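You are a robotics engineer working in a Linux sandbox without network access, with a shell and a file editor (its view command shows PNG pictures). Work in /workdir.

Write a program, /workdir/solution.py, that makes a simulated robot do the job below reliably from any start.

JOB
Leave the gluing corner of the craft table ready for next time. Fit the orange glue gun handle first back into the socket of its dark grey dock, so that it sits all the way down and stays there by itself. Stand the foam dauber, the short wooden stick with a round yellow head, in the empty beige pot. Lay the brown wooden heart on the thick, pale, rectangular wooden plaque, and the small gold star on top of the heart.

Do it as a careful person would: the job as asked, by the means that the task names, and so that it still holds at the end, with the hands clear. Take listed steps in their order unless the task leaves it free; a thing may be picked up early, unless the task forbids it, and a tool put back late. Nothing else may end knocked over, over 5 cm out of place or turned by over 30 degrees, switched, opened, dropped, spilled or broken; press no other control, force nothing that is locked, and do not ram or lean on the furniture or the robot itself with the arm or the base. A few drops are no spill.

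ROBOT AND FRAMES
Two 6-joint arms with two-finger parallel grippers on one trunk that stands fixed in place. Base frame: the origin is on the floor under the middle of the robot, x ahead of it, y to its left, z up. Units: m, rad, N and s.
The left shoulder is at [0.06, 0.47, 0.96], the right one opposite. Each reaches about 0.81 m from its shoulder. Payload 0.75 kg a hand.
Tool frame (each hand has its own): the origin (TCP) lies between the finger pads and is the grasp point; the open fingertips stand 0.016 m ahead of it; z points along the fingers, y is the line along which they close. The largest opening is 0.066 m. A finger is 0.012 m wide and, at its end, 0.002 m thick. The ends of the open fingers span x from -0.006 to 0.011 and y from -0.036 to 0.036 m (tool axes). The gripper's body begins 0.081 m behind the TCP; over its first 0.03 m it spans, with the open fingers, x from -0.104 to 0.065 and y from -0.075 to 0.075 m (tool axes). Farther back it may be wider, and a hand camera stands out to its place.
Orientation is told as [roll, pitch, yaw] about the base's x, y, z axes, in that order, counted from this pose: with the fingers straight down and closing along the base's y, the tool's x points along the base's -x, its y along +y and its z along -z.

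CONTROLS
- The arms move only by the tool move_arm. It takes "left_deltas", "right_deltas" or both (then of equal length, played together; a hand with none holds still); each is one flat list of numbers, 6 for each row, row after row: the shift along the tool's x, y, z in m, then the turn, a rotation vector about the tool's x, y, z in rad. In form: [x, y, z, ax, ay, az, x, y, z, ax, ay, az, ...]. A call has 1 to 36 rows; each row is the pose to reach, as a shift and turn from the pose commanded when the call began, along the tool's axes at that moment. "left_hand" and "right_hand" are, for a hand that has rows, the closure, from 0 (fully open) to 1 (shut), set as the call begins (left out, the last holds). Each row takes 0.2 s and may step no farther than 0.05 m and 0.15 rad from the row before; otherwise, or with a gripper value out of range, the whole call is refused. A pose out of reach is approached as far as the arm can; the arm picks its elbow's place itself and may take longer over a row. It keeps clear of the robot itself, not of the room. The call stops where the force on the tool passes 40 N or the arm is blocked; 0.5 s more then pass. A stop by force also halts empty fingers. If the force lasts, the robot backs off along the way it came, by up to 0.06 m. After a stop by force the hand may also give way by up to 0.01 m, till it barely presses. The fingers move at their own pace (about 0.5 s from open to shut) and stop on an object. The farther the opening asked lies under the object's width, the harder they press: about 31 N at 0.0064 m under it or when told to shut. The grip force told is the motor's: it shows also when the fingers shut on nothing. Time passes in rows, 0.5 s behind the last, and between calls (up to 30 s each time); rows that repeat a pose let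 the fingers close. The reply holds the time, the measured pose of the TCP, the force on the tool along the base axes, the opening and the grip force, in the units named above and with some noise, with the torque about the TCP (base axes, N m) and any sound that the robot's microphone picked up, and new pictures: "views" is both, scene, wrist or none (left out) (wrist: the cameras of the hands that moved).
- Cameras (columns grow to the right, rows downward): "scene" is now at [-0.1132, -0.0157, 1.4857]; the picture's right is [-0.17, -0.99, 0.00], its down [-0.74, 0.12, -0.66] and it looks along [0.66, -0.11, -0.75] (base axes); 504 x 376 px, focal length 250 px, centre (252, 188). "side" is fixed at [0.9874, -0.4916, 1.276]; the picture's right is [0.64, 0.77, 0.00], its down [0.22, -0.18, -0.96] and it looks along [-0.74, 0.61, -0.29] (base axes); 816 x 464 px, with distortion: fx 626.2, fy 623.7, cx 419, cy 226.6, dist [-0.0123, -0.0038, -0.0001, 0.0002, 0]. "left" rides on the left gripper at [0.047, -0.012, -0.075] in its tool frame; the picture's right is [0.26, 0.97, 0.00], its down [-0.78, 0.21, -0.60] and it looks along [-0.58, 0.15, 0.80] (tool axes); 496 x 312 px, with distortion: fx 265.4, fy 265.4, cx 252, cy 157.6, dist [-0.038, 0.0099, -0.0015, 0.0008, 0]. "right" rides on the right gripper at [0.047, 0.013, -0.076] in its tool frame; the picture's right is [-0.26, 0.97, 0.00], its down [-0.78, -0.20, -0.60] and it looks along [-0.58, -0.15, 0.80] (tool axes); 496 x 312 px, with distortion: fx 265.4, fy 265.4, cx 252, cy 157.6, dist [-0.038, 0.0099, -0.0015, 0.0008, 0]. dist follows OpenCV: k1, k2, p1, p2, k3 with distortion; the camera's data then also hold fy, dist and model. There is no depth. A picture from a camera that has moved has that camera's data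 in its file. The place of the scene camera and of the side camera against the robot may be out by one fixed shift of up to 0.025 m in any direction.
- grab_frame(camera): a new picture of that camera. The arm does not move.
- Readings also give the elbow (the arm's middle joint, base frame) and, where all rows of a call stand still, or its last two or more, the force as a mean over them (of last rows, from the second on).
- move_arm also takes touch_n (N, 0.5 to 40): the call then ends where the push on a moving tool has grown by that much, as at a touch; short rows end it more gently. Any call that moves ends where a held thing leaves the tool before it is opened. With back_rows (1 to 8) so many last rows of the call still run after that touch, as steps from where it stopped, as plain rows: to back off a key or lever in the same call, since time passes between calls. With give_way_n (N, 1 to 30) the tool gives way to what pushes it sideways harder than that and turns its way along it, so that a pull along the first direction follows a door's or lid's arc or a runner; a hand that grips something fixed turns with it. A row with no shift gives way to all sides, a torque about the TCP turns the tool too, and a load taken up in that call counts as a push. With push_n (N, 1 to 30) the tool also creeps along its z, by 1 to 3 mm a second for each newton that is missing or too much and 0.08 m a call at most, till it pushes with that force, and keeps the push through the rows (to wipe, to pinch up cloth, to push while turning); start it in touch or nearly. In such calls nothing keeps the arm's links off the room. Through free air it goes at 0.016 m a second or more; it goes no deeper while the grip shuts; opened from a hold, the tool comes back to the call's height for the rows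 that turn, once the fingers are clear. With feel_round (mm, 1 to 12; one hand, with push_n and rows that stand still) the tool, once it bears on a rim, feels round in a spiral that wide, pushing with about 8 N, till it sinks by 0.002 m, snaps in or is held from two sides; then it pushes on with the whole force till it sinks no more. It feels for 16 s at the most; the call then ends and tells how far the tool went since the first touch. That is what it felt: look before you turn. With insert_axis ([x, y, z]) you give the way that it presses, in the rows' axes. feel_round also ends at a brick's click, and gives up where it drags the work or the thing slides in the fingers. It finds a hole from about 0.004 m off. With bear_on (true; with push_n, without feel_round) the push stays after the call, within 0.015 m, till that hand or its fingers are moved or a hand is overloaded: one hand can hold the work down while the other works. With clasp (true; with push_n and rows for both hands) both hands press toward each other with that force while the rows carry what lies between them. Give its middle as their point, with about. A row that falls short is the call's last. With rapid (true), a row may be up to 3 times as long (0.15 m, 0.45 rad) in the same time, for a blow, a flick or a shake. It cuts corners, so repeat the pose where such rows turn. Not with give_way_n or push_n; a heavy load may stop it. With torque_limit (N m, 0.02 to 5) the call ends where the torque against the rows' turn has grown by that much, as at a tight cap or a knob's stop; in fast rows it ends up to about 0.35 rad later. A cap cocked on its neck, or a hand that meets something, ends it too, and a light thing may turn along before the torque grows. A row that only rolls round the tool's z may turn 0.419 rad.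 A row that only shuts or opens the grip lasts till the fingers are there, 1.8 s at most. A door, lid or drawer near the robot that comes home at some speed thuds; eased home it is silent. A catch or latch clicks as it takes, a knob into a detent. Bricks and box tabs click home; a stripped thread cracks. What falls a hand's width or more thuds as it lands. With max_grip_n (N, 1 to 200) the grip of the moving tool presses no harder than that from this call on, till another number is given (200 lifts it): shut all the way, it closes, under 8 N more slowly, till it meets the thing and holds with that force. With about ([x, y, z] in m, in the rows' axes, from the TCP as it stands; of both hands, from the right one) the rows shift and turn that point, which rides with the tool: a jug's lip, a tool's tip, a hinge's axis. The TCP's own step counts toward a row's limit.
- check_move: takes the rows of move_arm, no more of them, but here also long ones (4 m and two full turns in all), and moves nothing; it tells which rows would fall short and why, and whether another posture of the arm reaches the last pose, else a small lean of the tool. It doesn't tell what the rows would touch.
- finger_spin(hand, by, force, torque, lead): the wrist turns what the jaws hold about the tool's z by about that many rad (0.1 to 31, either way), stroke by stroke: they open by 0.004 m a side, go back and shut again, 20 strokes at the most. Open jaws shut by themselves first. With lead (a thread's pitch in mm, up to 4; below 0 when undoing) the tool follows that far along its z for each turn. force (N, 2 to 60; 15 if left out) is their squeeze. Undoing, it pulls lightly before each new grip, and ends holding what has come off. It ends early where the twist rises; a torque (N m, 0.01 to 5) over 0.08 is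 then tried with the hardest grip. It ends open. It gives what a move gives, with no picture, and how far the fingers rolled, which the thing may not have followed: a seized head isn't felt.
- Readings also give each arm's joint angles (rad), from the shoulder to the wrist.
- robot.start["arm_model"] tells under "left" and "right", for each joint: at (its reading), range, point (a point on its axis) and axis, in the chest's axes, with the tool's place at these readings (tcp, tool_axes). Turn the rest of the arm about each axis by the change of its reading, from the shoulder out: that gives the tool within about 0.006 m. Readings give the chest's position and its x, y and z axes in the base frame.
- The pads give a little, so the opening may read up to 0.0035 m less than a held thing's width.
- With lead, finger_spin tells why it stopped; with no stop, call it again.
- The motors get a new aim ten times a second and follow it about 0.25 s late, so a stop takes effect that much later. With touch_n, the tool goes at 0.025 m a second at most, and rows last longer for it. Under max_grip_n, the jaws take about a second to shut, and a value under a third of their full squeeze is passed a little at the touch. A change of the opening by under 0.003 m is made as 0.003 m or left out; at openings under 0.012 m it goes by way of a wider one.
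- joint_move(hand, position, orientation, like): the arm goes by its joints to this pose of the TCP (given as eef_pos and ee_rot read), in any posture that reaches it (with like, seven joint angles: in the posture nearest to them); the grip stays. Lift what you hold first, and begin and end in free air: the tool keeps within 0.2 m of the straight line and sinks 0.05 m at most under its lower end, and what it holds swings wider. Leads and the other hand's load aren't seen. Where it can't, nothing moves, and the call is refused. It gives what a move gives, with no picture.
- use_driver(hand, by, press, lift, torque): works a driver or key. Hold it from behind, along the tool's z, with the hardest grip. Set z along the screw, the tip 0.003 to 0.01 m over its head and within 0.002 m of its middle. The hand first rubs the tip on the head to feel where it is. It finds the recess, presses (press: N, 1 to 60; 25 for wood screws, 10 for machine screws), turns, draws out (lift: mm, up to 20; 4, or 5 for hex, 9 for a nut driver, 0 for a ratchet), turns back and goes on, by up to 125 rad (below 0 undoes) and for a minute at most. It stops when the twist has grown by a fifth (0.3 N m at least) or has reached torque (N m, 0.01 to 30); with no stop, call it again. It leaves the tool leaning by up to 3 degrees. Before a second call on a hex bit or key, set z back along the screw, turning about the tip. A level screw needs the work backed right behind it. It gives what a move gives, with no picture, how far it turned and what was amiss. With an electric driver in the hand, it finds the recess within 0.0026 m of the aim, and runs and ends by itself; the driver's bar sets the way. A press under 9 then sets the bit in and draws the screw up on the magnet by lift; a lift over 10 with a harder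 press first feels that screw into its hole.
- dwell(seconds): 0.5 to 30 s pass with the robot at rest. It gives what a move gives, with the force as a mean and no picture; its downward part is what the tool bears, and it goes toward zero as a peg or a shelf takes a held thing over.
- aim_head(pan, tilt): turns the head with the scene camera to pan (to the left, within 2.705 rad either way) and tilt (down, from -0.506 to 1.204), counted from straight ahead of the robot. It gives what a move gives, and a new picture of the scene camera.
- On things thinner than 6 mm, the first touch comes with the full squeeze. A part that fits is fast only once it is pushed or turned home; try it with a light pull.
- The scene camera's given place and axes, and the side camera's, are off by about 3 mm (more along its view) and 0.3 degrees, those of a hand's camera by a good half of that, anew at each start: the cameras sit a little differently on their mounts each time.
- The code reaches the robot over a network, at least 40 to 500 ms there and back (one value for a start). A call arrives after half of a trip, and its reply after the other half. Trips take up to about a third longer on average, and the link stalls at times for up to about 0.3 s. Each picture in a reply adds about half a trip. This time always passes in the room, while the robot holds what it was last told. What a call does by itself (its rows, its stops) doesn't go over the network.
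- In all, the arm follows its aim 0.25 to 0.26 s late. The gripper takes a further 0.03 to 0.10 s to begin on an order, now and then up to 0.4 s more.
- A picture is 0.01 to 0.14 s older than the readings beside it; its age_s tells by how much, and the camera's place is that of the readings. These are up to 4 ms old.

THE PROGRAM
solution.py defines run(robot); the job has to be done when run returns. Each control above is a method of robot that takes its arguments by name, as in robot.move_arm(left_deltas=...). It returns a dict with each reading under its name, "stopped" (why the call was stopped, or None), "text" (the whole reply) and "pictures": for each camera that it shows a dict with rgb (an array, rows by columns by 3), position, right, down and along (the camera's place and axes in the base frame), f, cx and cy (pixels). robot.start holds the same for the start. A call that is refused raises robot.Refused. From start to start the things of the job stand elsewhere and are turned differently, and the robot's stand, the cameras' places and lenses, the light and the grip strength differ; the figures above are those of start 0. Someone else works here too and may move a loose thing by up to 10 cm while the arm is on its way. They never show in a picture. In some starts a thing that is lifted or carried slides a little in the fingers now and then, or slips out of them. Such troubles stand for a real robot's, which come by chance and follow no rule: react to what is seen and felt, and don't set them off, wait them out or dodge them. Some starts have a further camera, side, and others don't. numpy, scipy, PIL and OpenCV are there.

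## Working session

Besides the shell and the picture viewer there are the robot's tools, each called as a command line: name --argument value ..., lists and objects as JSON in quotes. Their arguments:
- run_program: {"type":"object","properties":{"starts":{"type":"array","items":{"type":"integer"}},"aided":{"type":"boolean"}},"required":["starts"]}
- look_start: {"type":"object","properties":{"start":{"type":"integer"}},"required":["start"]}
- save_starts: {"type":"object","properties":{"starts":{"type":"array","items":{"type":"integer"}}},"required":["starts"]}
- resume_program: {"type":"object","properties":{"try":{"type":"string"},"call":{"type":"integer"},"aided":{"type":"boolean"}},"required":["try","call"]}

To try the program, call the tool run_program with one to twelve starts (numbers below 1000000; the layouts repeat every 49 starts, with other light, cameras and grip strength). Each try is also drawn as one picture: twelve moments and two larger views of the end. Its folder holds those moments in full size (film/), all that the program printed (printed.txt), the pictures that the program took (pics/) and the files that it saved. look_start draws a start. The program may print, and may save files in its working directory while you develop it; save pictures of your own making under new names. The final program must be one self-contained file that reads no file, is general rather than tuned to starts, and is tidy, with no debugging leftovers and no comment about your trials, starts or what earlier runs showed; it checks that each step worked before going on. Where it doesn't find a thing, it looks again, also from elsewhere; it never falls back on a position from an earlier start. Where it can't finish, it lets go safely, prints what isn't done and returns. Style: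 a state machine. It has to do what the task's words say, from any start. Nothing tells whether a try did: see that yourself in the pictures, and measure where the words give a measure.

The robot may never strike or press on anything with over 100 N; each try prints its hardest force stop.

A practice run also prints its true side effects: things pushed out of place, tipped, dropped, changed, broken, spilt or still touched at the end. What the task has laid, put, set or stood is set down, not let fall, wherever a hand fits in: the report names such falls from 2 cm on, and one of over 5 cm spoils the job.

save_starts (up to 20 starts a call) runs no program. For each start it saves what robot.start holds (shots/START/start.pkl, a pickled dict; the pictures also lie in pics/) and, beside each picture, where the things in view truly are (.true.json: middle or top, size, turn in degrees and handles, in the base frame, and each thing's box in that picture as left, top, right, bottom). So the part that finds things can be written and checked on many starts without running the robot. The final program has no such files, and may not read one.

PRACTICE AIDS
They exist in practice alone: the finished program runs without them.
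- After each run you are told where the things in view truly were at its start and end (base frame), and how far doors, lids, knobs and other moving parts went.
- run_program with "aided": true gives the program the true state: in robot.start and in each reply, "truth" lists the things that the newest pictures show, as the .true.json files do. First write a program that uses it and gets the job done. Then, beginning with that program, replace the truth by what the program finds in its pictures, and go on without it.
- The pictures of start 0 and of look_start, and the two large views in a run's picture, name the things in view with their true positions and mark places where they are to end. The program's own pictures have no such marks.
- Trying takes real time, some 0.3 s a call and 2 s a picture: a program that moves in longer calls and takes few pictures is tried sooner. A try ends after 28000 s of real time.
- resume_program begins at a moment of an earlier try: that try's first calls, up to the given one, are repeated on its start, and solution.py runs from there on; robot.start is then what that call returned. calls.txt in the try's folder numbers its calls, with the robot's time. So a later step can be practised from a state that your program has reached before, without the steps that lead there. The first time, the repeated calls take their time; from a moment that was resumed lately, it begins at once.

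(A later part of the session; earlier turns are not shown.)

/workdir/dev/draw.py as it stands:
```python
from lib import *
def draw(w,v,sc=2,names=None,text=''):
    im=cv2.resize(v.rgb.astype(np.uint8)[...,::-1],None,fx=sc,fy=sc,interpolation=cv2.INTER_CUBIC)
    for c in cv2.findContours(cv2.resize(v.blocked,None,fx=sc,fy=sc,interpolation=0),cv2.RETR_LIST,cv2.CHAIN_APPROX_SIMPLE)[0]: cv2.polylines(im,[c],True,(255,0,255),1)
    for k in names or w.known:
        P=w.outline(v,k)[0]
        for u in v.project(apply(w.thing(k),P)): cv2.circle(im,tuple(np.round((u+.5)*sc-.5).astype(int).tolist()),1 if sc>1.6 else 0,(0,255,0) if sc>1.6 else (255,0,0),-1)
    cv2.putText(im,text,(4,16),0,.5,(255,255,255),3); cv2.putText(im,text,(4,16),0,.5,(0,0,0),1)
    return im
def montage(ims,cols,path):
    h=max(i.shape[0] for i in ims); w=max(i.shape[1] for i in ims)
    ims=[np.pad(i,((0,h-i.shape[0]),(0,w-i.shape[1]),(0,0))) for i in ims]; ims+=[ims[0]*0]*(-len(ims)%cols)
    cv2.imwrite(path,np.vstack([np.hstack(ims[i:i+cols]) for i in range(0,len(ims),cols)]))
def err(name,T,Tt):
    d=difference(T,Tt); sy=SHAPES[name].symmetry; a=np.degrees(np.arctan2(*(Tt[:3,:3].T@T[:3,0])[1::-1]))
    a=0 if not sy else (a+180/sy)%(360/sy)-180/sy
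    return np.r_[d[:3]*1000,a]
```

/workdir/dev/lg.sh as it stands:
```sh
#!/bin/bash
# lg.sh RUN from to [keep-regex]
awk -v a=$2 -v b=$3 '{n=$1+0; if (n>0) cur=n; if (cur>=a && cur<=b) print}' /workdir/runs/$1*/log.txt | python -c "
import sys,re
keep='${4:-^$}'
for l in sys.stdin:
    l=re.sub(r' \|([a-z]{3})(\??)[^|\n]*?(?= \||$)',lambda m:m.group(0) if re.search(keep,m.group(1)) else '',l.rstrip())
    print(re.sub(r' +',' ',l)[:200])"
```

```bash
cd /workdir; cat src/p3_pictures* src/p4_world* | head -c 29000
```

```text
# ---------------------------------------------------------------------------------- pictures

ORIENTATIONS = 8


class View:
    """One picture as from a pinhole camera. World.prepare sets its pose and what the robot hides."""

    def __init__(self, camera, picture):
        self.camera = camera
        self.focal = np.array([picture['f'], picture.get('fy', picture['f'])], float)
        self.centre = np.array([picture['cx'], picture['cy']], float) - 0.5
        rgb = np.ascontiguousarray(picture['rgb'][..., :3])
        if 'dist' in picture:
            matrix = np.array([[self.focal[0], 0, self.centre[0]], [0, self.focal[1], self.centre[1]], [0, 0, 1]])
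            rgb = cv2.undistort(rgb, matrix, np.array(picture['dist'], float))
        self.size = np.array(rgb.shape[1::-1])
        self.rgb = cv2.GaussianBlur(rgb.astype(np.float32), (0, 0), 0.5)
        self.image = cv2.GaussianBlur(np.sqrt(rgb.astype(np.float32) / 255), (0, 0), 0.6)
        self.given = shift(picture['position'])
        self.given[:3, :3] = Rotation.from_matrix(np.c_[picture['right'], picture['down'], picture['along']]).as_matrix()
        self.pose = self.given
        self.blocked = np.zeros(rgb.shape[:2], np.uint8)
        self.table_colour, self.grain = np.median(self.rgb, (0, 1)), 0.003
        self._maps = {}

    @property
    def eye(self):
        return self.pose[:3, 3]

    def local(self, points):
        return (points - self.eye) @ self.pose[:3, :3]

    def project(self, points):
        local = self.local(points)
        pixels = local[..., :2] / np.maximum(local[..., 2:], 0.005) * self.focal + self.centre
        return np.where(local[..., 2:] > 0.005, pixels, -999.0)

    def pixel_size(self, point):
        return max(self.local(point)[2], 0.03) / self.focal[0]

    def across(self, points, directions):
        """For edges: their normals in the picture, and how far they move along these per metre of shift."""
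        local = self.local(points)
        rates = np.eye(2, 3) - local[:, :2, None] / local[:, None, 2:] * Z
        rates = (rates * self.focal[:, None] / local[:, None, 2:]) @ self.pose[:3, :3].T
        normals = unit(np.einsum('nij,nj->ni', rates, directions))[:, ::-1] * (1, -1)
        return normals, np.einsum('ni,nij->nj', normals, rates)

    @staticmethod
    def at(image, pixels):
        if pixels.size == 0:
            return np.zeros(pixels.shape[:-1] + image.shape[2:])
        flat = pixels.astype(np.float32).reshape(len(pixels), -1, 2)
        values = cv2.remap(image, flat, None, cv2.INTER_LINEAR, borderMode=cv2.BORDER_REPLICATE)
        return values.reshape(pixels.shape[:-1] + image.shape[2:])

    def shows(self, points):
        """Which points fall into the picture and beside the robot."""
        pixels = self.project(points)
        columns, rows = np.clip(pixels + 0.5, 0, self.size - 1).astype(int).T
        return ((pixels > 3) & (pixels < self.size - 4)).all(1) & (self.blocked[rows, columns] == 0)

    def block(self, points, margin):
        """Marks the part of the picture that a convex body covers, with a margin in pixels."""
        pixels = self.project(points[self.local(points)[:, 2] > 0.008])
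        if len(pixels) > 2:
            hull = cv2.convexHull(np.round(pixels).astype(np.int32))
            cv2.fillConvexPoly(self.blocked, hull, 255)
            cv2.polylines(self.blocked, [hull], True, 255, int(2 * margin + 1))

    def fork(self):
        """A copy in which more can be blocked."""
        twin = copy.copy(self)
        twin.blocked, twin._maps = self.blocked.copy(), {}
        return twin

    def sample_table(self, points):
        """Takes the table's colour and the strength of its grain from points that mostly lie on it."""
        pixels = self.project(points[self.shows(points)])
        if len(pixels) >= 20:
            colours = self.at(self.rgb, pixels)
            self.table_colour = np.median(colours[colours[:, 1] >= np.percentile(colours[:, 1], 30)], 0)
            step = self.at(self.image, pixels + 0.35) - self.at(self.image, pixels - 0.35)
            self.grain = float(np.clip(np.percentile(norm(step, axis=1), 35), 0.002, 0.008))
        self._maps = {}

    def find_edges(self, pixels, normals, reach):
        """The offsets along the normals, and the strengths, of the likeliest edges within reach."""
        steps = np.arange(-reach - 1, reach + 1.01, 0.5)
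        lines = pixels[:, None] + steps[:, None] * normals[:, None]
        along = (normals[:, ::-1] * (1, -1))[:, None]
        profile = sum(self.at(self.image, lines + k * along) for k in (-1, 0, 1)) / 3
        slope = norm(profile[:, 2:] - profile[:, :-2], axis=2)
        before, middle, after, steps = slope[:, :-2], slope[:, 1:-1], slope[:, 2:], steps[2:-2]
        merit = (middle >= before) * (middle >= after) * np.sqrt(middle) * np.exp(-(steps / reach) ** 2)
        best = np.arange(len(pixels)), merit.argmax(1)
        bend = np.minimum(before[best] - 2 * middle[best] + after[best], -1e-6)
        offsets = steps[best[1]] + np.clip(0.25 * (before[best] - after[best]) / bend, -0.5, 0.5)
        return offsets, np.where(merit[best] > 0, middle[best], 0)

    def sureness(self, strengths):
        """From 0 to 1: how far edges of these strengths stand out from the grain."""
        return strengths ** 2 / (strengths ** 2 + (3 * self.grain) ** 2)

    def _framed(self, maps, neutral):
        maps = np.where(self.blocked == 0, np.array(maps, np.float32), np.float32(neutral))
        maps[:, [0, -1], :] = maps[:, :, [0, -1]] = neutral
        return maps

    def edge_maps(self, tolerance):
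        """For each orientation: how surely an edge lies within the tolerance (pixels) of each pixel."""
        if tolerance not in self._maps:
            dx, dy = (cv2.Sobel(self.image, cv2.CV_32F, k, 1 - k, scale=1 / 8) for k in (1, 0))
            angles = np.arange(ORIENTATIONS) * math.pi / ORIENTATIONS
            slopes = np.array([norm(dx * math.cos(a) + dy * math.sin(a), axis=2) for a in angles])
            slopes = np.maximum(slopes - 1.4 * np.roll(slopes, ORIENTATIONS // 2, 0), 0) * (self.blocked == 0)
            disc = cv2.getStructuringElement(cv2.MORPH_ELLIPSE, (2 * (tolerance // 2) + 1,) * 2)
            self._maps[tolerance] = self._framed(
                [cv2.GaussianBlur(cv2.dilate(s / (s + 4 * self.grain), disc), (0, 0), 0.3 + 0.35 * tolerance)
                 for s in slopes.astype(np.float32)], 0.15)
        return self._maps[tolerance]

    def colour_maps(self):
        """For each of COLOURS: how well each pixel fits it."""
        if 'colours' not in self._maps:
            red, green, blue = np.log((self.rgb + 12) / (self.table_colour + 12)).transpose(2, 0, 1)
            measures = ((red, 0.15), (red - green, 0.05), (green - blue, 0.07))
            self._maps['colours'] = self._framed(
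                [np.exp(-sum(((value - np.clip(value, *bounds)) / soft) ** 2
                             for (value, soft), bounds in zip(measures, ranges))) for ranges in COLOURS.values()], 0.35)
        return self._maps['colours']

    def mean_of(self, maps, layers, points, offsets):
        """For each offset: the mean that the maps hold at the points shifted by it, each point in its own layer."""
        local = self.local(points).T.astype(np.float32)[:, None] + (offsets @ self.pose[:3, :3]).T.astype(np.float32)[..., None]
        depth = np.maximum(local[2], np.float32(0.005))
        column, row = (np.clip(local[k] / depth * np.float32(self.focal[k]) + np.float32(self.centre[k] + 0.5),
                               0, self.size[k] - 1).astype(np.int32) for k in (0, 1))
        return maps.ravel()[(layers * self.size[1] + row) * self.size[0] + column].mean(1)

    def colour_fit(self, spots, colours, offsets):
        """For each offset: how well the spots, shifted by it, show all of their colours."""
        fits = [self.mean_of(self.colour_maps(), colour, spots[colours == colour], offsets) for colour in set(colours)]
        return np.prod(fits, 0) ** (1 / len(fits))

    def edge_layers(self, points, directions):
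        normals = self.across(points, directions)[0]
        return np.round(np.arctan2(normals[:, 1], normals[:, 0]) * ORIENTATIONS / math.pi).astype(int) % ORIENTATIONS

    def match(self, name, pose, offsets, tolerance):
        """How well a thing fits the picture when its pose is shifted by each of the offsets."""
        shape = SHAPES[name]
        colour = self.colour_fit(apply(pose, shape.spot), shape.spot_colour, offsets)
        scores = np.zeros(len(offsets))
        likely = np.flatnonzero(colour > 0.42)
        tiles = np.floor(offsets[likely] / 0.12) @ (1, 100, 10000)
        for tile in np.unique(tiles):
            group = likely[tiles == tile]
            middle = offsets[group].mean(0)
            eye = apply(inv(pose), self.eye - middle)
            points, directions = shape.contour(eye)
            keep = np.flatnonzero(~shape.solids.hides(eye, points))
            keep = keep[::len(keep) // 70 + 1]
            points, directions = apply(pose, points[keep]), directions[keep] @ pose[:3, :3].T
            layers = self.edge_layers(points + middle, directions)
            edges = self.mean_of(self.edge_maps(tolerance), layers, points, offsets[group])
            scores[group] = (0.15 + edges) * colour[group] ** (2 if name == 'star' else 0.7)
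        return scores

    def candidates(self, name, poses, offsets, count):
        """The best-fitting distinct poses among all of the poses, each shifted by all of the offsets."""
        tolerance = int(np.clip(round(0.003 / self.pixel_size(poses[0][:3, 3] + offsets.mean(0))), 1, 7))
        found = []
        for pose in poses:
            scores = self.match(name, pose, offsets, tolerance)
            for _ in range(3):
                k = scores.argmax()
                if scores[k] > 0.2:
                    found.append((scores[k], shift(offsets[k]) @ pose))
                scores[norm(offsets - offsets[k], axis=1) < 0.012] = 0
        distinct = []
        for _, pose in sorted(found, key=lambda item: -item[0]):
            steps = [difference(pose, other) for other in distinct]
            if len(distinct) < count and all(norm(step[:3]) > 0.008 or norm(step[3:]) > 0.3 for step in steps):
                distinct.append(pose)
        return distinct


def resting_poses(name, height, rest):
    """A thing that rests this way at the origin of a surface of this height, in all of its turns."""
    shape = SHAPES[name]
    period = 2 * math.pi if rest[2, 2] < 0.9 else 2 * math.pi / shape.symmetry if shape.symmetry else 0.01
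    yaws = np.linspace(0, period, math.ceil(period * max(shape.extent, 0.03) / 0.006), endpoint=False)
    return [shift(height * Z) @ turn(yaw * Z) @ rest for yaw in yaws]


# ---------------------------------------------------------------------------------- the filter

BLOCKS = [(side, part) for side in SIDES for part in ('joints', 'flex', 'mount')] + ['scene', *SHAPES]
SLOT = {block: np.arange(6 * k, 6 * k + 6) for k, block in enumerate(BLOCKS)}
STATES = 6 * len(BLOCKS)
IDENTITY = np.eye(4)


def spread(shifts, degrees):
    """The covariance of a pose from its standard deviations."""
    return np.diag(np.r_[np.broadcast_to(shifts, 3), np.broadcast_to(degrees, 3) * DEG] ** 2)


FLEX = spread(0.0008, 0.2)
NEWLY_FOUND = spread((0.015, 0.015, 0.0004), (0.3, 0.3, 12))
SET_DOWN = spread((0.003, 0.003, 0.0015), (1.2, 1.2, 4))
IN_FINGERS = spread((0.002, 0.0008, 0.002), (2.5, 5, 2.5))

# The three edges of a finger that its own camera sees against the room.
FINGER_EDGES = np.array([((0.0058, 0.0001, 0.0159), (0.0008, 0.0001, 0.0159)),
                         ((-0.0039, 0.0007, 0.0098), (-0.0176, 0.0045, -0.0289)),
                         ((0.0092, 0.0052, 0.0096), (0.0162, 0.0198, -0.0246))])


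class Evidence(namedtuple('Evidence', 'share edges colour')):
    """The share of a thing's outline in view, and the shares of that and of its colours that a picture bears out."""

    @property
    def score(self):
        return self.edges * (0.55 + 0.45 * self.colour)


# Under the first score a thing is gone; over the second it is seen; over the third it is accepted at a new place.
SCORES = {'dock': (0.25, 0.40, 0.52), 'gun': (0.22, 0.38, 0.52), 'heart': (0.25, 0.42, 0.56), 'pot': (0.25, 0.42, 0.52),
          'dauber': (0.25, 0.42, 0.52), 'plaque': (0.20, 0.35, 0.48), 'star': (0.20, 0.36, 0.50)}


def read_pose(reply, side):
    T = shift(reply[f'{side}_eef_pos'])
    T[:3, :3] = Rotation.from_euler('xyz', reply[f'{side}_ee_rot']).as_matrix()
    return T @ FINGERS_DOWN


class World:
    """The true poses of hands, cameras and things, as far as readings and pictures tell them.

    An arm's state is an offset for each joint, a small flex of the tool that fades as the arm moves,
    and the error of its camera's mount. A thing's state nudges a base pose, on the table or in a hand.
    """

    def __init__(self, start):
        self.x, self.P = np.zeros(STATES), np.zeros((STATES, STATES))
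        self.base, self.holder, self.known, self.confirmed = {}, {}, set(), set()
        self.q, self.opening, self.overview = {}, {}, None
        self.reset('scene', spread(0.013, 0.4))
        for side in SIDES:
            self.reset((side, 'joints'), np.diag(np.radians([1.2, 0.8, 0.8, 3.2, 1.0, 3.0]) ** 2))
            self.reset((side, 'flex'), FLEX)
            self.reset((side, 'mount'), spread(0.0018, 0.25))
        self.read(start)
        self.mount = {side: inv(read_pose(start, side)) @ View(side, start['pictures'][side]).given for side in SIDES}

    def fork(self):
        twin = copy.copy(self)
        for field in ('x', 'P', 'base', 'holder', 'known'):
            setattr(twin, field, getattr(self, field).copy())
        return twin

    def reset(self, block, covariance):
        slot = SLOT[block]
        self.x[slot] = self.P[slot] = self.P[:, slot] = 0
        self.loosen(block, covariance)

    def loosen(self, block, covariance):
        self.P[np.ix_(SLOT[block], SLOT[block])] += covariance

    def read(self, reply):
        """Takes in the arms' readings."""
        for side in SIDES:
            q = joint_angles(side, read_pose(reply, side))
            travel = norm(q - self.q.get(side, q))
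            kept, flex = math.exp(-travel / 0.5), SLOT[side, 'flex']
            self.x[flex] *= kept
            self.P[flex] *= kept
            self.P[:, flex] *= kept
            self.loosen((side, 'flex'), (1 - kept ** 2) * FLEX)
            self.loosen((side, 'joints'), travel * (0.05 * DEG) ** 2 * np.eye(6))
            self.q[side], self.opening[side] = q, reply[f'{side}_grip_width']

    # Poses, at the present state or at another one.

    def joints(self, side):
        return self.q[side] + self.x[SLOT[side, 'joints']]

    def tool(self, side, x=None):
        x = self.x if x is None else x
        return tool_pose(side, self.q[side] + x[SLOT[side, 'joints']]) @ nudge(IDENTITY, x[SLOT[side, 'flex']])

    def readings_for(self, side, tool):
        """The joint readings at which the tool truly has this pose."""
        unflexed = tool @ inv(nudge(IDENTITY, self.x[SLOT[side, 'flex']]))
        return joint_angles(side, unflexed) - self.x[SLOT[side, 'joints']]

    def camera(self, view, x):
        if view.camera == 'scene':
            return nudge(view.given, x[SLOT['scene']])
        side = view.camera
        return self.tool(side, x) @ nudge(inv(tool_pose(side, self.q[side])) @ view.given, x[SLOT[side, 'mount']])

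    def in_hand(self, name):
        return nudge(self.base[name], self.x[SLOT[name]])

    def thing(self, name, x=None):
        x = self.x if x is None else x
        T = nudge(self.base[name], x[SLOT[name]])
        return self.tool(self.holder[name], x) @ T if name in self.holder else T

    def things(self, without=()):
        """The poses of the things that aren't held, also of those that have gone missing from there."""
        return {name: self.thing(name) for name in self.base if name not in without and name not in self.holder}

    def arm(self, side, with_load=False):
        load = [(SHAPES[name].solids, self.thing(name)) for name in self.holder if self.holder[name] == side]
        return arm_parts(side, self.joints(side), self.opening[side]) + (load if with_load else [])

    def jacobian(self, pose_at, blocks):
        J, here = np.zeros((6, STATES)), pose_at(self.x)
        for k in np.concatenate([SLOT[block] for block in blocks if block in SLOT]):
            x = self.x.copy()
            x[k] += 1e-4
            J[:, k] = difference(pose_at(x), here) / 1e-4
        return J

    def thing_jacobian(self, name):
        side = self.holder.get(name)
        return self.jacobian(lambda x: self.thing(name, x), [name, (side, 'joints'), (side, 'flex')])

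    def camera_jacobian(self, view):
        blocks = [view.camera] + [(view.camera, part) for part in ('joints', 'flex', 'mount')]
        return self.jacobian(lambda x: self.camera(view, x), blocks)

    # What happens to things.

    def put(self, name, pose, covariance):
        self.holder.pop(name, None)
        self.base[name] = pose
        self.known.add(name)
        self.reset(name, covariance)

    def hold(self, name, side, in_hand):
        self.put(name, in_hand, np.zeros((6, 6)))
        self.holder[name] = side
        self.may_slide(name, 1.0)

    def may_slide(self, name, scale):
        """Allows for a held thing having shifted or turned about the fingertips."""
        lever = np.eye(6)
        lever[:3, 3:] = np.cross(np.eye(3), self.in_hand(name)[:3, 3] - PAD).T
        self.loosen(name, scale ** 2 * lever @ IN_FINGERS @ lever.T)

    # Pictures.

    def prepare(self, view):
        """Sets a view's pose, masks the robot in it and samples the table's colour."""
        view.pose = self.camera(view, self.x)
        view.blocked[:] = 0
        for side in SIDES:
            doubt = math.sqrt(self.P[(SLOT[side, 'joints'][3],) * 2]) * 0.3 + 0.006
            parts = self.arm(side)
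            if side == view.camera:
                parts = [(FINGER_BODY, T) for T in finger_poses(self.tool(side), self.opening[side])]
                doubt = 0.0012 + 2 * math.sqrt(self.P[(SLOT[side, 'mount'][0],) * 2])
            for body, T in parts:
                for frame in body.frames:
                    view.block(apply(T, frame), min(doubt / view.pixel_size(T[:3, 3]), 30))
        table = self.table_points(0.012, 0.012)
        view.sample_table(table[self.unhidden(view, table)])

    def table_points(self, step, margin):
        """Points on the free part of the table's corner, or all over the work area while the dock is unknown."""
        points = grid(*WORK_AREA, step) + TABLE * Z
        if 'dock' not in self.known:
            return points
        local = apply(inv(self.thing('dock')), points)
        return points[(CORNER.gaps(local) < -margin) & (FITTINGS.gaps(local) > margin)]

    def unhidden(self, view, points, owner=None):
        """Which points of a thing, or of the table, show. A held thing is near the camera and gets a margin."""
        shown = view.shows(points)
        for name in self.known:
            T, margin = inv(self.thing(name)), 0.003 if self.holder.get(name) == view.camera and name != owner else -0.0008
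            if shown.any():
                shown[shown] = ~SHAPES[name].solids.hides(apply(T, view.eye), apply(T, points[shown]), margin)
        return shown

    def outline(self, view, name):
        """A thing's visible edge samples, in its own frame, and their share of all that could show from there."""
        T, shape = self.thing(name), SHAPES[name]
        eye = apply(inv(T), view.eye)
        points, directions = shape.contour(eye)
        shown, covered = self.unhidden(view, apply(T, points), name), shape.solids.hides(eye, points)
        if CONTAINER.get(name) in self.known:
            into = inv(self.thing(CONTAINER[name])) @ T
            if norm(into[:2, 3]) < 0.03:
                covered |= SHAPES[CONTAINER[name]].solids.hides(apply(into, eye), apply(into, points))
        return points[shown], directions[shown], shown.sum() / max((~covered).sum(), 1)

    def evidence(self, view, name):
        T, shape = self.thing(name), SHAPES[name]
        points, directions, share = self.outline(view, name)
        if len(points) < 8:
            return Evidence(0.0, 0.0, 0.0)
        points = apply(T, points)
        offsets, strengths = view.find_edges(view.project(points), view.across(points, directions @ T[:3, :3].T)[0], 2)
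        tolerance = max(0.9, 0.0008 / view.pixel_size(points.mean(0)))
        edges = np.mean(view.sureness(strengths) * np.exp(-(offsets / tolerance) ** 4))
        spots = apply(T, shape.spot)
        shown = self.unhidden(view, spots + unit(view.eye - spots) * shape.spot_depth[:, None], name)
        shown &= np.bincount(shape.spot_colour, shown)[shape.spot_colour] > 1
        colour = view.colour_fit(spots[shown], shape.spot_colour[shown], np.zeros((1, 3)))[0] if shown.any() else 0.6
        return Evidence(share, edges, colour)

    def is_gone(self, view, name, share=0.6):
        """Whether a thing is plainly missing from a view that should show this share of it."""
        evidence = self.evidence(view, name)
        return evidence.share > share and evidence.score < SCORES[name][0]

    def correct(self, prior, J, errors, weights, scale):
        """One robust step from the present state toward the measured errors; returns the information used."""
        step = np.zeros(STATES)
        for _ in range(4):
            weighted = J.T * (weights / (1 + ((errors - J @ step) / scale) ** 2) ** 2)
            information = weighted @ J
            step = np.linalg.solve(np.eye(STATES) + self.P @ information, self.P @ weighted @ errors + prior - self.x)
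        self.x = self.x + step
        return information

    def settle_on(self, information):
        self.P = np.linalg.solve(np.eye(STATES) + self.P @ information, self.P)
        self.P = (self.P + self.P.T) / 2

    @staticmethod
    def edge_rows(view, points, directions, pose, pose_jacobian, camera_jacobian):
        """Pixels and normals of edge samples given in a moving frame, and how the state shifts them."""
        points = apply(pose, points)
        normals, rates = view.across(points, directions @ pose[:3, :3].T)
        J = (np.c_[rates, np.cross(points - pose[:3, 3], rates)] @ pose_jacobian
             - np.c_[rates, np.cross(points - view.eye, rates)] @ camera_jacobian)
        return view.project(points), normals, J

    def fit(self, view, names, reaches, prior=None):
        """Updates the state from the edges of these things, seeking them within ever smaller reaches."""
        prior = self.x.copy() if prior is None else prior
        camera, moves = self.camera_jacobian(view), {name: self.thing_jacobian(name) for name in names}
        information = np.zeros((STATES, STATES))
        for count, reach in enumerate(reaches):
            view.pose = self.camera(view, self.x)
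            if count % 3 == 0:
                outlines = {name: self.outline(view, name)[:2] for name in names}
            rows = [self.edge_rows(view, *outlines[name], self.thing(name), moves[name], camera) for name in names]
            if sum(len(row[0]) for row in rows) < 8:
                break
            pixels, normals, J = (np.concatenate(column) for column in zip(*rows))
            offsets, strengths = view.find_edges(pixels, normals, reach)
            information = self.correct(prior, J, offsets, 0.6 * view.sureness(strengths), 0.4 + 0.3 * reach)
        self.settle_on(information)
        view.pose = self.camera(view, self.x)

    def fit_fingers(self, view):
        """Finds where a hand's camera sits from the edges of the open fingers."""
        side, prior = view.camera, self.x.copy()
        points = np.concatenate([np.linspace(a, b, count) for (a, b), count in zip(FINGER_EDGES, (4, 12, 12))])
        directions = np.repeat(unit(FINGER_EDGES[:, 1] - FINGER_EDGES[:, 0]), (4, 12, 12), 0)
        camera = self.camera_jacobian(view)
        moves = self.jacobian(lambda x: self.tool(side, x), [(side, 'joints'), (side, 'flex')])
        for reach in (14, 10, 7, 5, 3, 3):
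            view.pose = self.camera(view, self.x)
            rows = [self.edge_rows(view, apply(T, points), directions @ T[:3, :3].T, self.tool(side), moves, camera)
                    for T in finger_poses(IDENTITY, self.opening[side])]
            pixels, normals, J = (np.concatenate(column) for column in zip(*rows))
            offsets = view.find_edges(pixels, normals, reach)[0]
            beside = [view.at(view.image, pixels + (offsets + d)[:, None] * normals).max(1) for d in (-4, 4)]
            clear = ((np.minimum(*beside) < 0.5) & (np.maximum(*beside) > 0.62)
                     & ((pixels > 8) & (pixels < view.size - 8)).all(1))
            information = self.correct(prior, J, offsets, 0.6 * clear, reach / 3)
        self.settle_on(information)

    def align(self, view, names):
        """Where the camera's pose is much in doubt, brings the outlines of the things roughly onto the picture."""
        camera, prior = self.camera_jacobian(view), self.x.copy()
        outlines = {name: self.outline(view, name) for name in names}
        names = [name for name in names if len(outlines[name][0])]
        if not names:
            return
        points = np.vstack([apply(self.thing(name), outlines[name][0]) for name in names])
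        directions = np.vstack([outlines[name][1] @ self.thing(name)[:3, :3].T for name in names])
        moves = {name: self.thing_jacobian(name) for name in names}

        def rows():
            found = [self.edge_rows(view, outlines[name][0], np.tile(axis @ self.thing(name)[:3, :3], (len(outlines[name][0]), 1)),
                                    self.thing(name), moves[name], camera)
                     for axis in view.pose[:3, :2].T for name in names]
            return (np.concatenate(column) for column in zip(*found))

        J = list(rows())[2]
        doubt = np.sqrt(np.median(((J @ self.P) * J).sum(1)))
        if doubt < 2.5:
            return
        span, start, best = int(min(3.5 * doubt + 4, 75)), view.pose, (-1.0, None)
        maps = np.pad(view.edge_maps(3), ((0, 0), (2 * span, 2 * span), (2 * span, 2 * span)), constant_values=0.15)
        for roll in np.linspace(-1, 1, 9) * min(0.8 * doubt, 8) * DEG:
            view.pose = start @ turn(roll * Z)
            pixels = np.clip(np.round(view.project(points)), -span, view.size + span - 1).astype(int)
            total = sum(maps[layer, row + span:row + 3 * span + 1, column + span:column + 3 * span + 1]
                        for layer, (column, row) in zip(view.edge_layers(points, directions), pixels))
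            if total.max() > best[0]:
                best = (total.max(), view.project(points) + np.unravel_index(total.argmax(), total.shape)[::-1] - span)
        for _ in range(3):
            view.pose = self.camera(view, self.x)
            pixels, normals, J = rows()
            self.correct(prior, J, ((np.vstack([best[1]] * 2) - pixels) * normals).sum(1), 4.0 / len(J), 1e3)
        view.pose = self.camera(view, self.x)

    def track(self, view):
        """Refines the state from the known things in a view; returns those that it bears out."""
        names = sorted(name for name in self.known if self.outline(view, name)[2] > 0.15)
        start = self.fork()
        start.align(view, sorted(self.known - set(self.holder)))
        for _ in range(3):
            trial = start.fork()
            trial.fit(view, names, (6, 5, 4, 3, 2.5, 2, 2), self.x)
            seen = [name for name in names if trial.evidence(view, name).score > SCORES[name][1]]
            if seen == names or not seen:
                break
            names = seen
        if seen:
            self.x, self.P = trial.x, trial.P
        view.pose = self.camera(view, self.x)
        return set(seen)

    def trials(self, view, name, poses):
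        """The states that result from fitting a thing at each of the poses, with scores, if they are plausible."""
        for pose in poses:
            trial = self.fork()
            if name in self.holder:
                trial.hold(name, self.holder[name], inv(self.tool(self.holder[name])) @ pose)
            else:
                trial.put(name, pose, NEWLY_FOUND)
            reach = np.clip(0.004 / view.pixel_size(pose[:3, 3]), 2, 8)
            trial.fit(view, [name], np.linspace(reach, 2, 6))
            evidence = trial.evidence(view, name)
            view.pose = self.camera(view, self.x)
            if evidence.share > (0.2 if name in self.holder else 0.5) and evidence.colour > 0.45 and not trial.overlaps(name):
                yield evidence.score, trial

    def adopt(self, view, name, trials):
        """Goes over to the best of the trials, if the picture bears it out well, and better than the old place."""
```

```bash
cd /workdir; cat src/p3_pictures* src/p4_world* | tail -c +29001; cat dev/wrap.py
```

```text
        score, trial = max(trials, key=lambda option: option[0], default=(0, None))
        needed = max(SCORES[name][2], self.evidence(view, name).score + 0.15 if name in self.known else 0)
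        if score > needed:
            vars(self).update(vars(trial))
            view.pose = self.camera(view, self.x)
        return score > needed

    def overlaps(self, name):
        """Whether a thing would stand inside another that is not made to take it."""
        points = apply(self.thing(name), SHAPES[name].solids.points)
        return any(SHAPES[other].solids.gap(apply(inv(self.thing(other)), points)) < -0.004
                   for other in self.known - set(self.holder) - {name, CONTAINER.get(name)} if CONTAINER.get(other) != name)

    def unexplained(self, view, name, bearer):
        """The view without the edges of the other things, and without all of those that would cover a flat one."""
        view = view.fork()
        for other in self.known - {name}:
            T, shape = self.thing(other), SHAPES[other]
            if SHAPES[name].height < 0.02 and other != bearer and BEARERS.get(other, [[None]])[0][0] != name:
                for frame in shape.solids.frames:
                    view.block(apply(T, frame), 1.5)
            elif bearer != CONTAINER.get(name, '') or other != bearer:
                points, directions, _ = self.outline(view, other)
                for point, direction in zip(points, directions):
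                    view.block(apply(T, point + np.outer((-0.004, 0, 0.004), direction)), 1.5)
        return view

    def search(self, view, name, near=None, fallen=False):
        """Seeks a thing on the table, all over its corner or near a point, and on the things that can bear it."""
        shape, places = SHAPES[name], grid(*WORK_AREA, 0.004) + TABLE * Z
        if name != 'dock':
            places = self.table_points(0.003 if name == 'star' else 0.004, 0.008)
        if near is not None:
            places = places[norm(places[:, :2] - near[:2], axis=1) < 0.15]
        places = places[view.shows(places + shape.height / 2 * Z)] - TABLE * Z
        surfaces = [(None, TABLE, places)]
        for other, height in BEARERS.get(name, ()):
            if other in self.known and other not in self.holder:
                T = self.thing(other)
                below = apply(inv(T), places + (T[2, 3] + height - 0.002) * Z)
                surfaces.append((other, T[2, 3] + height, places[SHAPES[other].solids.gaps(below) < 0]))
        trials = []
        for bearer, height, places in surfaces:
            if len(places):
                rest_of_view = self.unexplained(view, name, bearer)
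                for rest in shape.rests[:None if fallen else 1]:
                    poses = rest_of_view.candidates(name, resting_poses(name, height, rest), places, 3 if bearer else 7)
                    trials += self.trials(rest_of_view, name, poses)
        return self.adopt(view, name, trials)

    def search_in_hand(self, view, name):
        """Seeks a held thing that has slid along the fingers or turned between them."""
        tool, in_hand = self.tool(self.holder[name]), self.in_hand(name)
        poses = [tool @ shift(PAD) @ turn(pitch * DEG * Y) @ turn(yaw * DEG * Z) @ shift(-PAD) @ in_hand
                 for pitch in range(-36, 37, 4) for yaw in (-14, -7, 0, 7, 14)]
        slides = grid((-0.014, -0.014), (0.014, 0.014), 0.002) @ tool[:3, [0, 2, 1]].T
        return self.adopt(view, name, self.trials(view, name, view.candidates(name, poses, slides, 5)))

    def see(self, view, wanted, fallen=()):
        """Takes in a picture; returns the things seen. Wanted things, and those that are gone, are sought in it."""
        side = view.camera
        if side in SIDES and self.opening[side] > 0.05 and side not in self.holder.values():
            if self.P[(SLOT[side, 'mount'][0],) * 2] > 0.0003 ** 2:
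                self.fit_fingers(view)
        for name in self.known - set(self.holder):
            self.loosen(name, spread((0.0002, 0.0002, 0), (0, 0, 0.1)))
        self.prepare(view)
        seen = self.track(view)
        for name in [name for name in SHAPES if name not in seen or name in self.holder]:
            if name in self.holder:
                doubtful = name in wanted and self.outline(view, name)[2] > 0.2 and self.evidence(view, name).score < 0.65
                found = doubtful and self.search_in_hand(view, name)
            elif name in self.known:
                doubtful = self.outline(view, name)[2] > 0.25 if name in wanted else self.is_gone(view, name)
                near = self.thing(name)[:3, 3] if name in self.confirmed else None
                found = doubtful and self.search(view, name, near, name in fallen)
            else:
                found = name in wanted and self.search(view, name, fallen=name in fallen)
            seen |= {name} if found else set()
        if side == 'scene' and not self.holder:
            self.overview = view
        return seen

    def bare_spots(self, name):
        """Where a thing may be stood for a while: where it is, and where the overview shows bare table."""
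        view, spots = self.overview, [np.r_[self.thing(name)[:2, 3], TABLE]]
        around = np.vstack([0.02 * circle(Z, 6), 0.042 * circle(Z, 12)])
        places = self.table_points(0.025, 0.04)
        bare = view.mean_of(view.colour_maps(), list(COLOURS).index('pale'), around, places)
        return spots + list(places[bare > 0.9])


# ======================= development wrapper (not part of the final program) =======================
import faulthandler, pickle, time, sys, builtins, traceback
faulthandler.dump_traceback_later(1500, exit=True)
np.set_printoptions(precision=1, suppress=True, linewidth=220)
_LOG = open('log.txt', 'w', buffering=1); _EV = []; _N = [0]; _T0 = time.time(); _JOB = []
def _log(*a): builtins.print(*a, file=_LOG)
def print(*a): _log('PRINT', *a); builtins.print(*a)
_call = Driver.call
def _c(self, control, **k):
    _N[0] += 1
    if _N[0] > 900: raise SystemExit('too many calls')
    r = _call(self, control, **k); _EV.append(('call', _N[0], control, k, {a: b for a, b in r.items() if a != 'pictures'}))
    if r.get('pictures'): _EV.append(('pic', _N[0], r['pictures']))
    if r.get('stopped'): _log('  STOPPED', r['stopped'])
    return r
Driver.call = _c
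_follow = Driver.follow
def _f(self, side, path, pace, **o):
    q0 = self.world.q[side].copy()
    try: _follow(self, side, path, pace, **o)
    finally:
        r = [e for e in _EV if e[0] == 'call'][-1][4]; q = self.world.q[side]; d = difference(tool_pose(side, q), tool_pose(side, path[-1]))
        _EV.append(('follow', _N[0], side, q0, np.array(path), q.copy(), self.aim[side].copy(), self.lag[side].heading.copy()))
        _log('  %3d t%.0f %s to' % (_N[0], r['time'], side[0]), self.world.tool(side)[:3, 3] * 1000, 'err', d[:3] * 1000, '%.1fdeg' % (norm(d[3:]) / DEG), 'F', np.round(r[side + '_contact_force']).astype(int), 'w %.1f' % (r[side + '_grip_width'] * 1000))
Driver.follow = _f
_sf = Driver.set_fingers
def _s(self, side, opening, force=200):
    try: _sf(self, side, opening, force)
    finally:
        r = [e for e in _EV if e[0] == 'call'][-1][4]; _log('  %3d fingers %s -> %.1f force %s' % (_N[0], side, r[side + '_grip_width'] * 1000, r[side + '_finger_force']), *(truth({'gun': 'glue gun', 'dauber': 'foam', 'heart': 'heart', 'star': 'star'}[_JOB[0].step.thing]) if _JOB[0].step else []))
Driver.set_fingers = _s
_see = World.see
def _w(self, view, wanted, fallen=()):
    def snap(): return {a: copy.deepcopy(b) for a, b in vars(self).items() if a != 'overview'}
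    before = snap(); old = {n: self.thing(n) for n in self.known}; t = time.time(); seen = _see(self, view, wanted, fallen)
    _EV.append(('see', _N[0], view.camera, set(wanted), set(fallen), before, snap(), set(seen))); o = ''
    for n in SHAPES:
        if n not in self.known: continue
        e = self.evidence(view, n)
        if e.share > .1 or n in wanted:
            d = difference(self.thing(n), old[n]) if n in old else None
            o += ' |%s%s %d %d %d%s' % (n[:3].upper() if n in wanted else n[:3], '' if n in seen else '?', *(np.array(e) * 99), ' new %s' % (self.thing(n)[:3, 3] * 1000) if d is None else ' d%.1f,%.1f' % (norm(d[:3]) * 1000, norm(d[3:]) / DEG))
    _log('  %3d SEE %s %.1fs%s' % (_N[0], view.camera, time.time() - t, o))
    return seen
World.see = _w
def _snap(job):
    return pickle.dumps(({a: b for a, b in vars(job.world).items() if a != 'overview'}, (job.driver.aim, {s: vars(l) for s, l in job.driver.lag.items()}),
            {a: (tuple(b) if a == 'leg' and b else STEPS.index(b) if a == 'step' and b else b) for a, b in vars(job).items() if a not in ('world', 'driver')}))
def _events(name):
    import glob
    return pickle.load(open(glob.glob('/workdir/runs/%s*/ev.pkl' % name)[0], 'rb'))
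def _restore(robot, name, n):
    ev = _events(name); job = Job(type('R', (), {'start': ev[0][2]})); job.driver.robot = robot; state = None
    st = [e for e in ev if e[0] == 'state' and e[1] == n]
    if st:
        w, d, j = pickle.loads(st[0][3]); state = State[st[0][2]]; vars(job.world).update(w); job.driver.aim = d[0]; [vars(job.driver.lag[s]).update(d[1][s]) for s in SIDES]; vars(job).update(j)
        job.leg = job.leg and Leg(*job.leg); job.step = None if job.step is None else STEPS[job.step]
    else:
        vars(job.world).update([e for e in ev if e[0] == 'see' and e[1] <= n][-1][6]); job.world.read(robot.start)
        for e in ev:
            if e[0] == 'follow' and e[1] <= n: job.driver.aim[e[2]], job.driver.lag[e[2]].heading = e[6], e[7]; job.driver.lag[e[2]].learn(e[5] - e[6], e[4][-1] - e[3], e[5] - e[3])
    v = [View('scene', e[2]['scene']) for e in ev if e[0] == 'pic' and 'scene' in e[2] and e[1] <= n]
    if v: job.world.overview = v[0]; job.world.prepare(v[0])
    _EV.append(ev[0]); _EV.extend(e for e in ev if e[0] == 'pic' and 'scene' in e[2] and e[1] <= n); _N[0] = n
    return job, state
def truth(word):
    r = [e for e in _EV if e[0] == 'call'][-1][4]
    return [(t['centre'], t['yaw'], t.get('tilt')) for t in r.get('truth', []) if word in t['name'] and 'centre' in t and 'yaw' in t and 'dock' not in t['name']][:1]
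for _st in State:
    def _mk(fn, nm):
        def g(self):
            _log('%s (%.0fs) %s' % (nm, time.time() - _T0, self.step.thing if self.step else ''))
            _EV.append(('state', _N[0], nm, _snap(self)))
            r = fn(self)
            if nm == 'PLAN' and r is State.REACH:
                T = self.world.thing(self.step.thing) @ self.leg.grasp
                _log('  leg', self.step.thing, self.leg.side, 'relay' if self.leg.relay else '', 'tilt %.0f' % (math.acos(-T[2, 2]) / DEG), 'at', self.leg.grasp[:3, 3] * 1000, 'roll %.0f' % (math.asin(T[2, 1]) / DEG), 'q', joint_angles(self.leg.side, T).round(2).tolist())
            return r
        return g
    setattr(Job, _st.name.lower(), _mk(getattr(Job, _st.name.lower()), _st.name))
def run(robot):
    state = None
    if RESUME: job, state = _restore(robot, *RESUME)
    else: job = Job(robot); _EV.append(('start', 0, robot.start))
    _JOB.append(job)
    try:
        if ONLY: ONLY(job)
        else: job.run(*[state] * bool(state))
    except BaseException:
        _log(traceback.format_exc()); raise
    finally:
        for n in job.world.base:
            T = job.world.thing(n); _log('END', n, T[:3, 3] * 1000, 'yaw %.0f tilt %.1f' % (math.atan2(T[1, 0], T[0, 0]) / DEG, math.acos(min(T[2, 2], 1)) / DEG))
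        pickle.dump(_EV, open('ev.pkl', 'wb')); builtins.print('calls', _N[0], 'real %.0fs' % (time.time() - _T0))
ONLY = RESUME = None
```

```bash
cd /workdir; grep -n "^[A-Z]\+ (\|leg\|PRINT" runs/013_start2/log.txt | head -60; dev/lg.sh 013_start2 25 60 gun | head -70
```

```text
1:SURVEY (0s) 
11:PLAN (51s) 
12:SEARCH (51s) 
15:PLAN (57s) 
16:  leg gun right relay tilt 46 at [  1.    1.4 121.8] roll -24 q [0.56, 0.66, 1.04, 0.55, 0.81, -1.42]
17:REACH (58s) gun
27:GRIP (82s) gun
30:CARRY (89s) gun
33:LOWER (95s) gun
44:CARRY (125s) gun
45:SEARCH (125s) gun
48:CARRY (131s) gun
52:LOWER (142s) gun
57:CARRY (155s) gun
58:SEARCH (155s) gun
61:CARRY (160s) gun
65:LOWER (170s) gun
76:CARRY (198s) gun
77:SEARCH (198s) gun
80:CARRY (204s) gun
84:LOWER (214s) gun
95:CARRY (242s) gun
96:SEARCH (242s) gun
99:CARRY (248s) gun
103:LOWER (258s) gun
114:CARRY (287s) gun
115:SEARCH (287s) gun
118:CARRY (294s) gun
122:LOWER (304s) gun
133:CARRY (333s) gun
134:SEARCH (333s) gun
137:CARRY (338s) gun
138:RECOVER (338s) gun
146:PLAN (364s) gun
147:SEARCH (364s) gun
151:PLAN (373s) gun
152:  leg dauber left  tilt 0 at [ 3.  0. 94.] roll -0 q [-0.89, 0.24, 1.61, 0.0, 1.29, -0.96]
153:REACH (388s) dauber
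163:GRIP (428s) dauber
166:CARRY (435s) dauber
169:LOWER (442s) dauber
182:RELEASE (478s) dauber
188:PLAN (491s) dauber
189:PLAN (494s) heart
190:PLAN (494s) star
191:INSPECT (494s) star
195:FINISH (508s) star
196:PRINT Not done: the glue gun in its dock; the heart on the plaque; the star on the heart.
 25 t72 r to [ 339.1 -129.5 1026. ] err [ 2.3 -0.3 2.7] 1.0deg F [18 12 -2] w 37.3
LOWER (95s) gun
 26 t77 l to [333.7 18.1 989.8] err [-7. -7.1 -2.1] 1.1deg F [-7 7 1] w 66.0
 27 SEE left 0.2s |GUN 73 72 91 d2.8,1.5
 28 SEE right 0.3s |GUN 36 82 0 d0.6,0.7
 29 t82 r to [ 336.2 -129.9 999.4] err [-0.4 0.1 -0.1] 0.3deg F [2 0 4] w 37.3
 30 SEE left 0.2s |GUN 77 71 91 d0.6,1.5
 31 SEE right 0.2s |GUN 34 87 0 d0.5,0.6
 32 t86 r to [ 337. -131.1 991.3] err [-0.1 -0.4 0.7] 0.2deg F [2 1 4] w 37.3
 33 SEE left 0.2s |GUN 80 70 91 d1.5,1.0
 34 SEE right 0.6s |GUN 33 90 0 d0.6,0.6
 35 t92 r to [ 335.7 -132.2 1021.7] err [-0.9 -1.3 -1.7] 0.5deg F [ 0 2 -12] w 37.3
CARRY (125s) gun
SEARCH (125s) gun
 36 t94 l to [389.9 211. 997.5] err [-1.1 1.1 -1.7] 0.6deg F [ 9 -7 -3] w 66.0
 37 SEE left 0.2s |gun 54 83 99 d0.8,0.1 |POT 99 75 99 d0.7,0.1
CARRY (131s) gun
 38 t100 l to [ 302.4 473.1 1196.4] err [-2.2 3. 0.7] 0.9deg F [ 2 -1 -7] w 66.0
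 39 SEE right 0.3s |GUN 33 92 0 d1.1,0.4
 40 t102 r to [ 337.1 -130.9 1025.2] err [0.4 0.3 1.2] 0.4deg F [5 4 2] w 37.3
LOWER (142s) gun
 41 t107 l to [331.2 19.4 988.6] err [-9.5 -5.8 -3.3] 1.4deg F [-14 14 -3] w 66.0
 42 SEE left 0.2s |GUN 76 78 99 d0.7,0.9
 43 SEE right 0.2s |GUN 31 82 0 d0.3,0.2
 44 t112 r to [ 336.7 -132.1 1028.8] err [-0.1 -0.7 -0.1] 0.4deg F [ 2 1 -12] w 37.3
CARRY (155s) gun
SEARCH (155s) gun
 45 t114 l to [391.5 209.5 996.7] err [ 1.3 -0.4 -2.6] 0.3deg F [ 18 -12 2] w 66.0
 46 SEE left 0.2s |gun 50 84 99 d0.2,0.0 |POT 99 75 99 d0.4,0.3
CARRY (160s) gun
 47 t120 l to [ 300.9 473. 1196.9] err [-3.7 2.9 1.2] 0.8deg F [ 2 0 -8] w 66.0
 48 SEE right 0.2s |GUN 33 86 0 d0.5,0.7
 49 t122 r to [ 337.8 -130.6 1022.5] err [ 1. 0.9 -1.2] 0.3deg F [1 1 3] w 37.3
LOWER (170s) gun
 50 t127 l to [333.3 18.9 988.4] err [-7.4 -6.3 -3.4] 1.3deg F [-14 16 -3] w 66.0
 51 SEE left 0.2s |GUN 76 74 99 d1.1,0.8
 52 SEE right 0.2s |GUN 31 87 0 d0.4,0.5
 53 t132 r to [ 337.1 -132. 999.3] err [ 0.1 -0.3 -0.2] 0.3deg F [2 0 5] w 37.3
 54 SEE left 0.1s |GUN 81 75 98 d0.3,0.7
 55 SEE right 0.2s |GUN 31 81 0 d0.3,0.8
 56 t136 r to [ 338. -131.3 990.8] err [0.7 0.4 0.3] 0.3deg F [ 1 -1 5] w 37.3
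 57 SEE left 0.1s |GUN 80 75 96 d1.0,0.7
 58 SEE right 0.3s |GUN 33 86 0 d0.4,0.4
 59 t140 r to [ 336.2 -132.6 1023.4] err [-1.4 -1.2 0.1] 0.3deg F [ 1 2 -10] w 37.2
CARRY (198s) gun
SEARCH (198s) gun
 60 t143 l to [390.9 210.1 998.9] err [ 1.2 0. -0.4] 0.3deg F [ 15 -10 1] w 66.0
```

```bash
cd /workdir; dev/lg.sh 013_start2 26 45 pot | head -40; cat dev/rep.py
```

```text
 26 t77 l to [333.7 18.1 989.8] err [-7. -7.1 -2.1] 1.1deg F [-7 7 1] w 66.0
 27 SEE left 0.2s |GUN 73 72 91 d2.8,1.5
 28 SEE right 0.3s |GUN 36 82 0 d0.6,0.7 |pot? 46 44 0 d0.5,0.0
 29 t82 r to [ 336.2 -129.9 999.4] err [-0.4 0.1 -0.1] 0.3deg F [2 0 4] w 37.3
 30 SEE left 0.2s |GUN 77 71 91 d0.6,1.5
 31 SEE right 0.2s |GUN 34 87 0 d0.5,0.6 |pot? 58 34 0 d0.2,0.0
 32 t86 r to [ 337. -131.1 991.3] err [-0.1 -0.4 0.7] 0.2deg F [2 1 4] w 37.3
 33 SEE left 0.2s |GUN 80 70 91 d1.5,1.0
 34 SEE right 0.6s |GUN 33 90 0 d0.6,0.6 |pot? 62 42 0 d0.1,0.0
 35 t92 r to [ 335.7 -132.2 1021.7] err [-0.9 -1.3 -1.7] 0.5deg F [ 0 2 -12] w 37.3
CARRY (125s) gun
SEARCH (125s) gun
 36 t94 l to [389.9 211. 997.5] err [-1.1 1.1 -1.7] 0.6deg F [ 9 -7 -3] w 66.0
 37 SEE left 0.2s |POT 99 75 99 d0.7,0.1
CARRY (131s) gun
 38 t100 l to [ 302.4 473.1 1196.4] err [-2.2 3. 0.7] 0.9deg F [ 2 -1 -7] w 66.0
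 39 SEE right 0.3s |GUN 33 92 0 d1.1,0.4 |pot? 60 33 5 d0.0,0.0
 40 t102 r to [ 337.1 -130.9 1025.2] err [0.4 0.3 1.2] 0.4deg F [5 4 2] w 37.3
LOWER (142s) gun
 41 t107 l to [331.2 19.4 988.6] err [-9.5 -5.8 -3.3] 1.4deg F [-14 14 -3] w 66.0
 42 SEE left 0.2s |GUN 76 78 99 d0.7,0.9
 43 SEE right 0.2s |GUN 31 82 0 d0.3,0.2 |pot? 45 25 0 d0.1,0.0
 44 t112 r to [ 336.7 -132.1 1028.8] err [-0.1 -0.7 -0.1] 0.4deg F [ 2 1 -12] w 37.3
CARRY (155s) gun
SEARCH (155s) gun
 45 t114 l to [391.5 209.5 996.7] err [ 1.3 -0.4 -2.6] 0.3deg F [ 18 -12 2] w 66.0
# replay helpers
from draw import *
import copy
def events(run):
    d=glob.glob('/workdir/runs/%s*'%run); assert len(d)==1,d
    import builtins
    class U(pickle.Unpickler):
        def find_class(s,m,n):
            try: return super().find_class(m,n)
            except Exception: return getattr(sol,n)
    return U(open(d[0]+'/ev.pkl','rb')).load()
def world(snap):
    w=World.__new__(World); vars(w).update(copy.deepcopy(snap)); w.overview=None; return w
def sees(ev):
    pics={e[1]:e[2] for e in ev if e[0]=='pic'}; calls={e[1]:e[4] for e in ev if e[0]=='call'}
    return {e[1]:dict(cam=e[2],wanted=e[3],fallen=e[4],before=e[5],after=e[6],seen=e[7],pic=pics[e[1]][e[2]],reply=calls[e[1]]) for e in ev if e[0]=='see'}
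if __name__=='__main__':
    S=sees(events(sys.argv[1])); ims=[]; mode=os.environ.get('M','after'); sc=float(os.environ.get('S',1.25))
    for n in map(int,sys.argv[2:]):
        s=S[n]; v=View(s['cam'],s['pic'])
        if mode=='redo':
            w=world(s['before']); seen=w.see(v,s['wanted'],s['fallen']); print(n,seen,{k:np.round(w.evidence(v,k),2).tolist() for k in w.known if w.outline(v,k)[2]>.1})
        else: w=world(s[mode])
        w.prepare(v); ims.append(draw(w,v,sc,text='%d %s'%(n,s['cam'])))
    montage(ims,int(os.environ.get('C',2)),'/tmp/v.png')
```

```bash
cd /workdir/dev; S=1.5 C=2 python rep.py 013_start2 34 39 33 37
```

```text
(no output)
```

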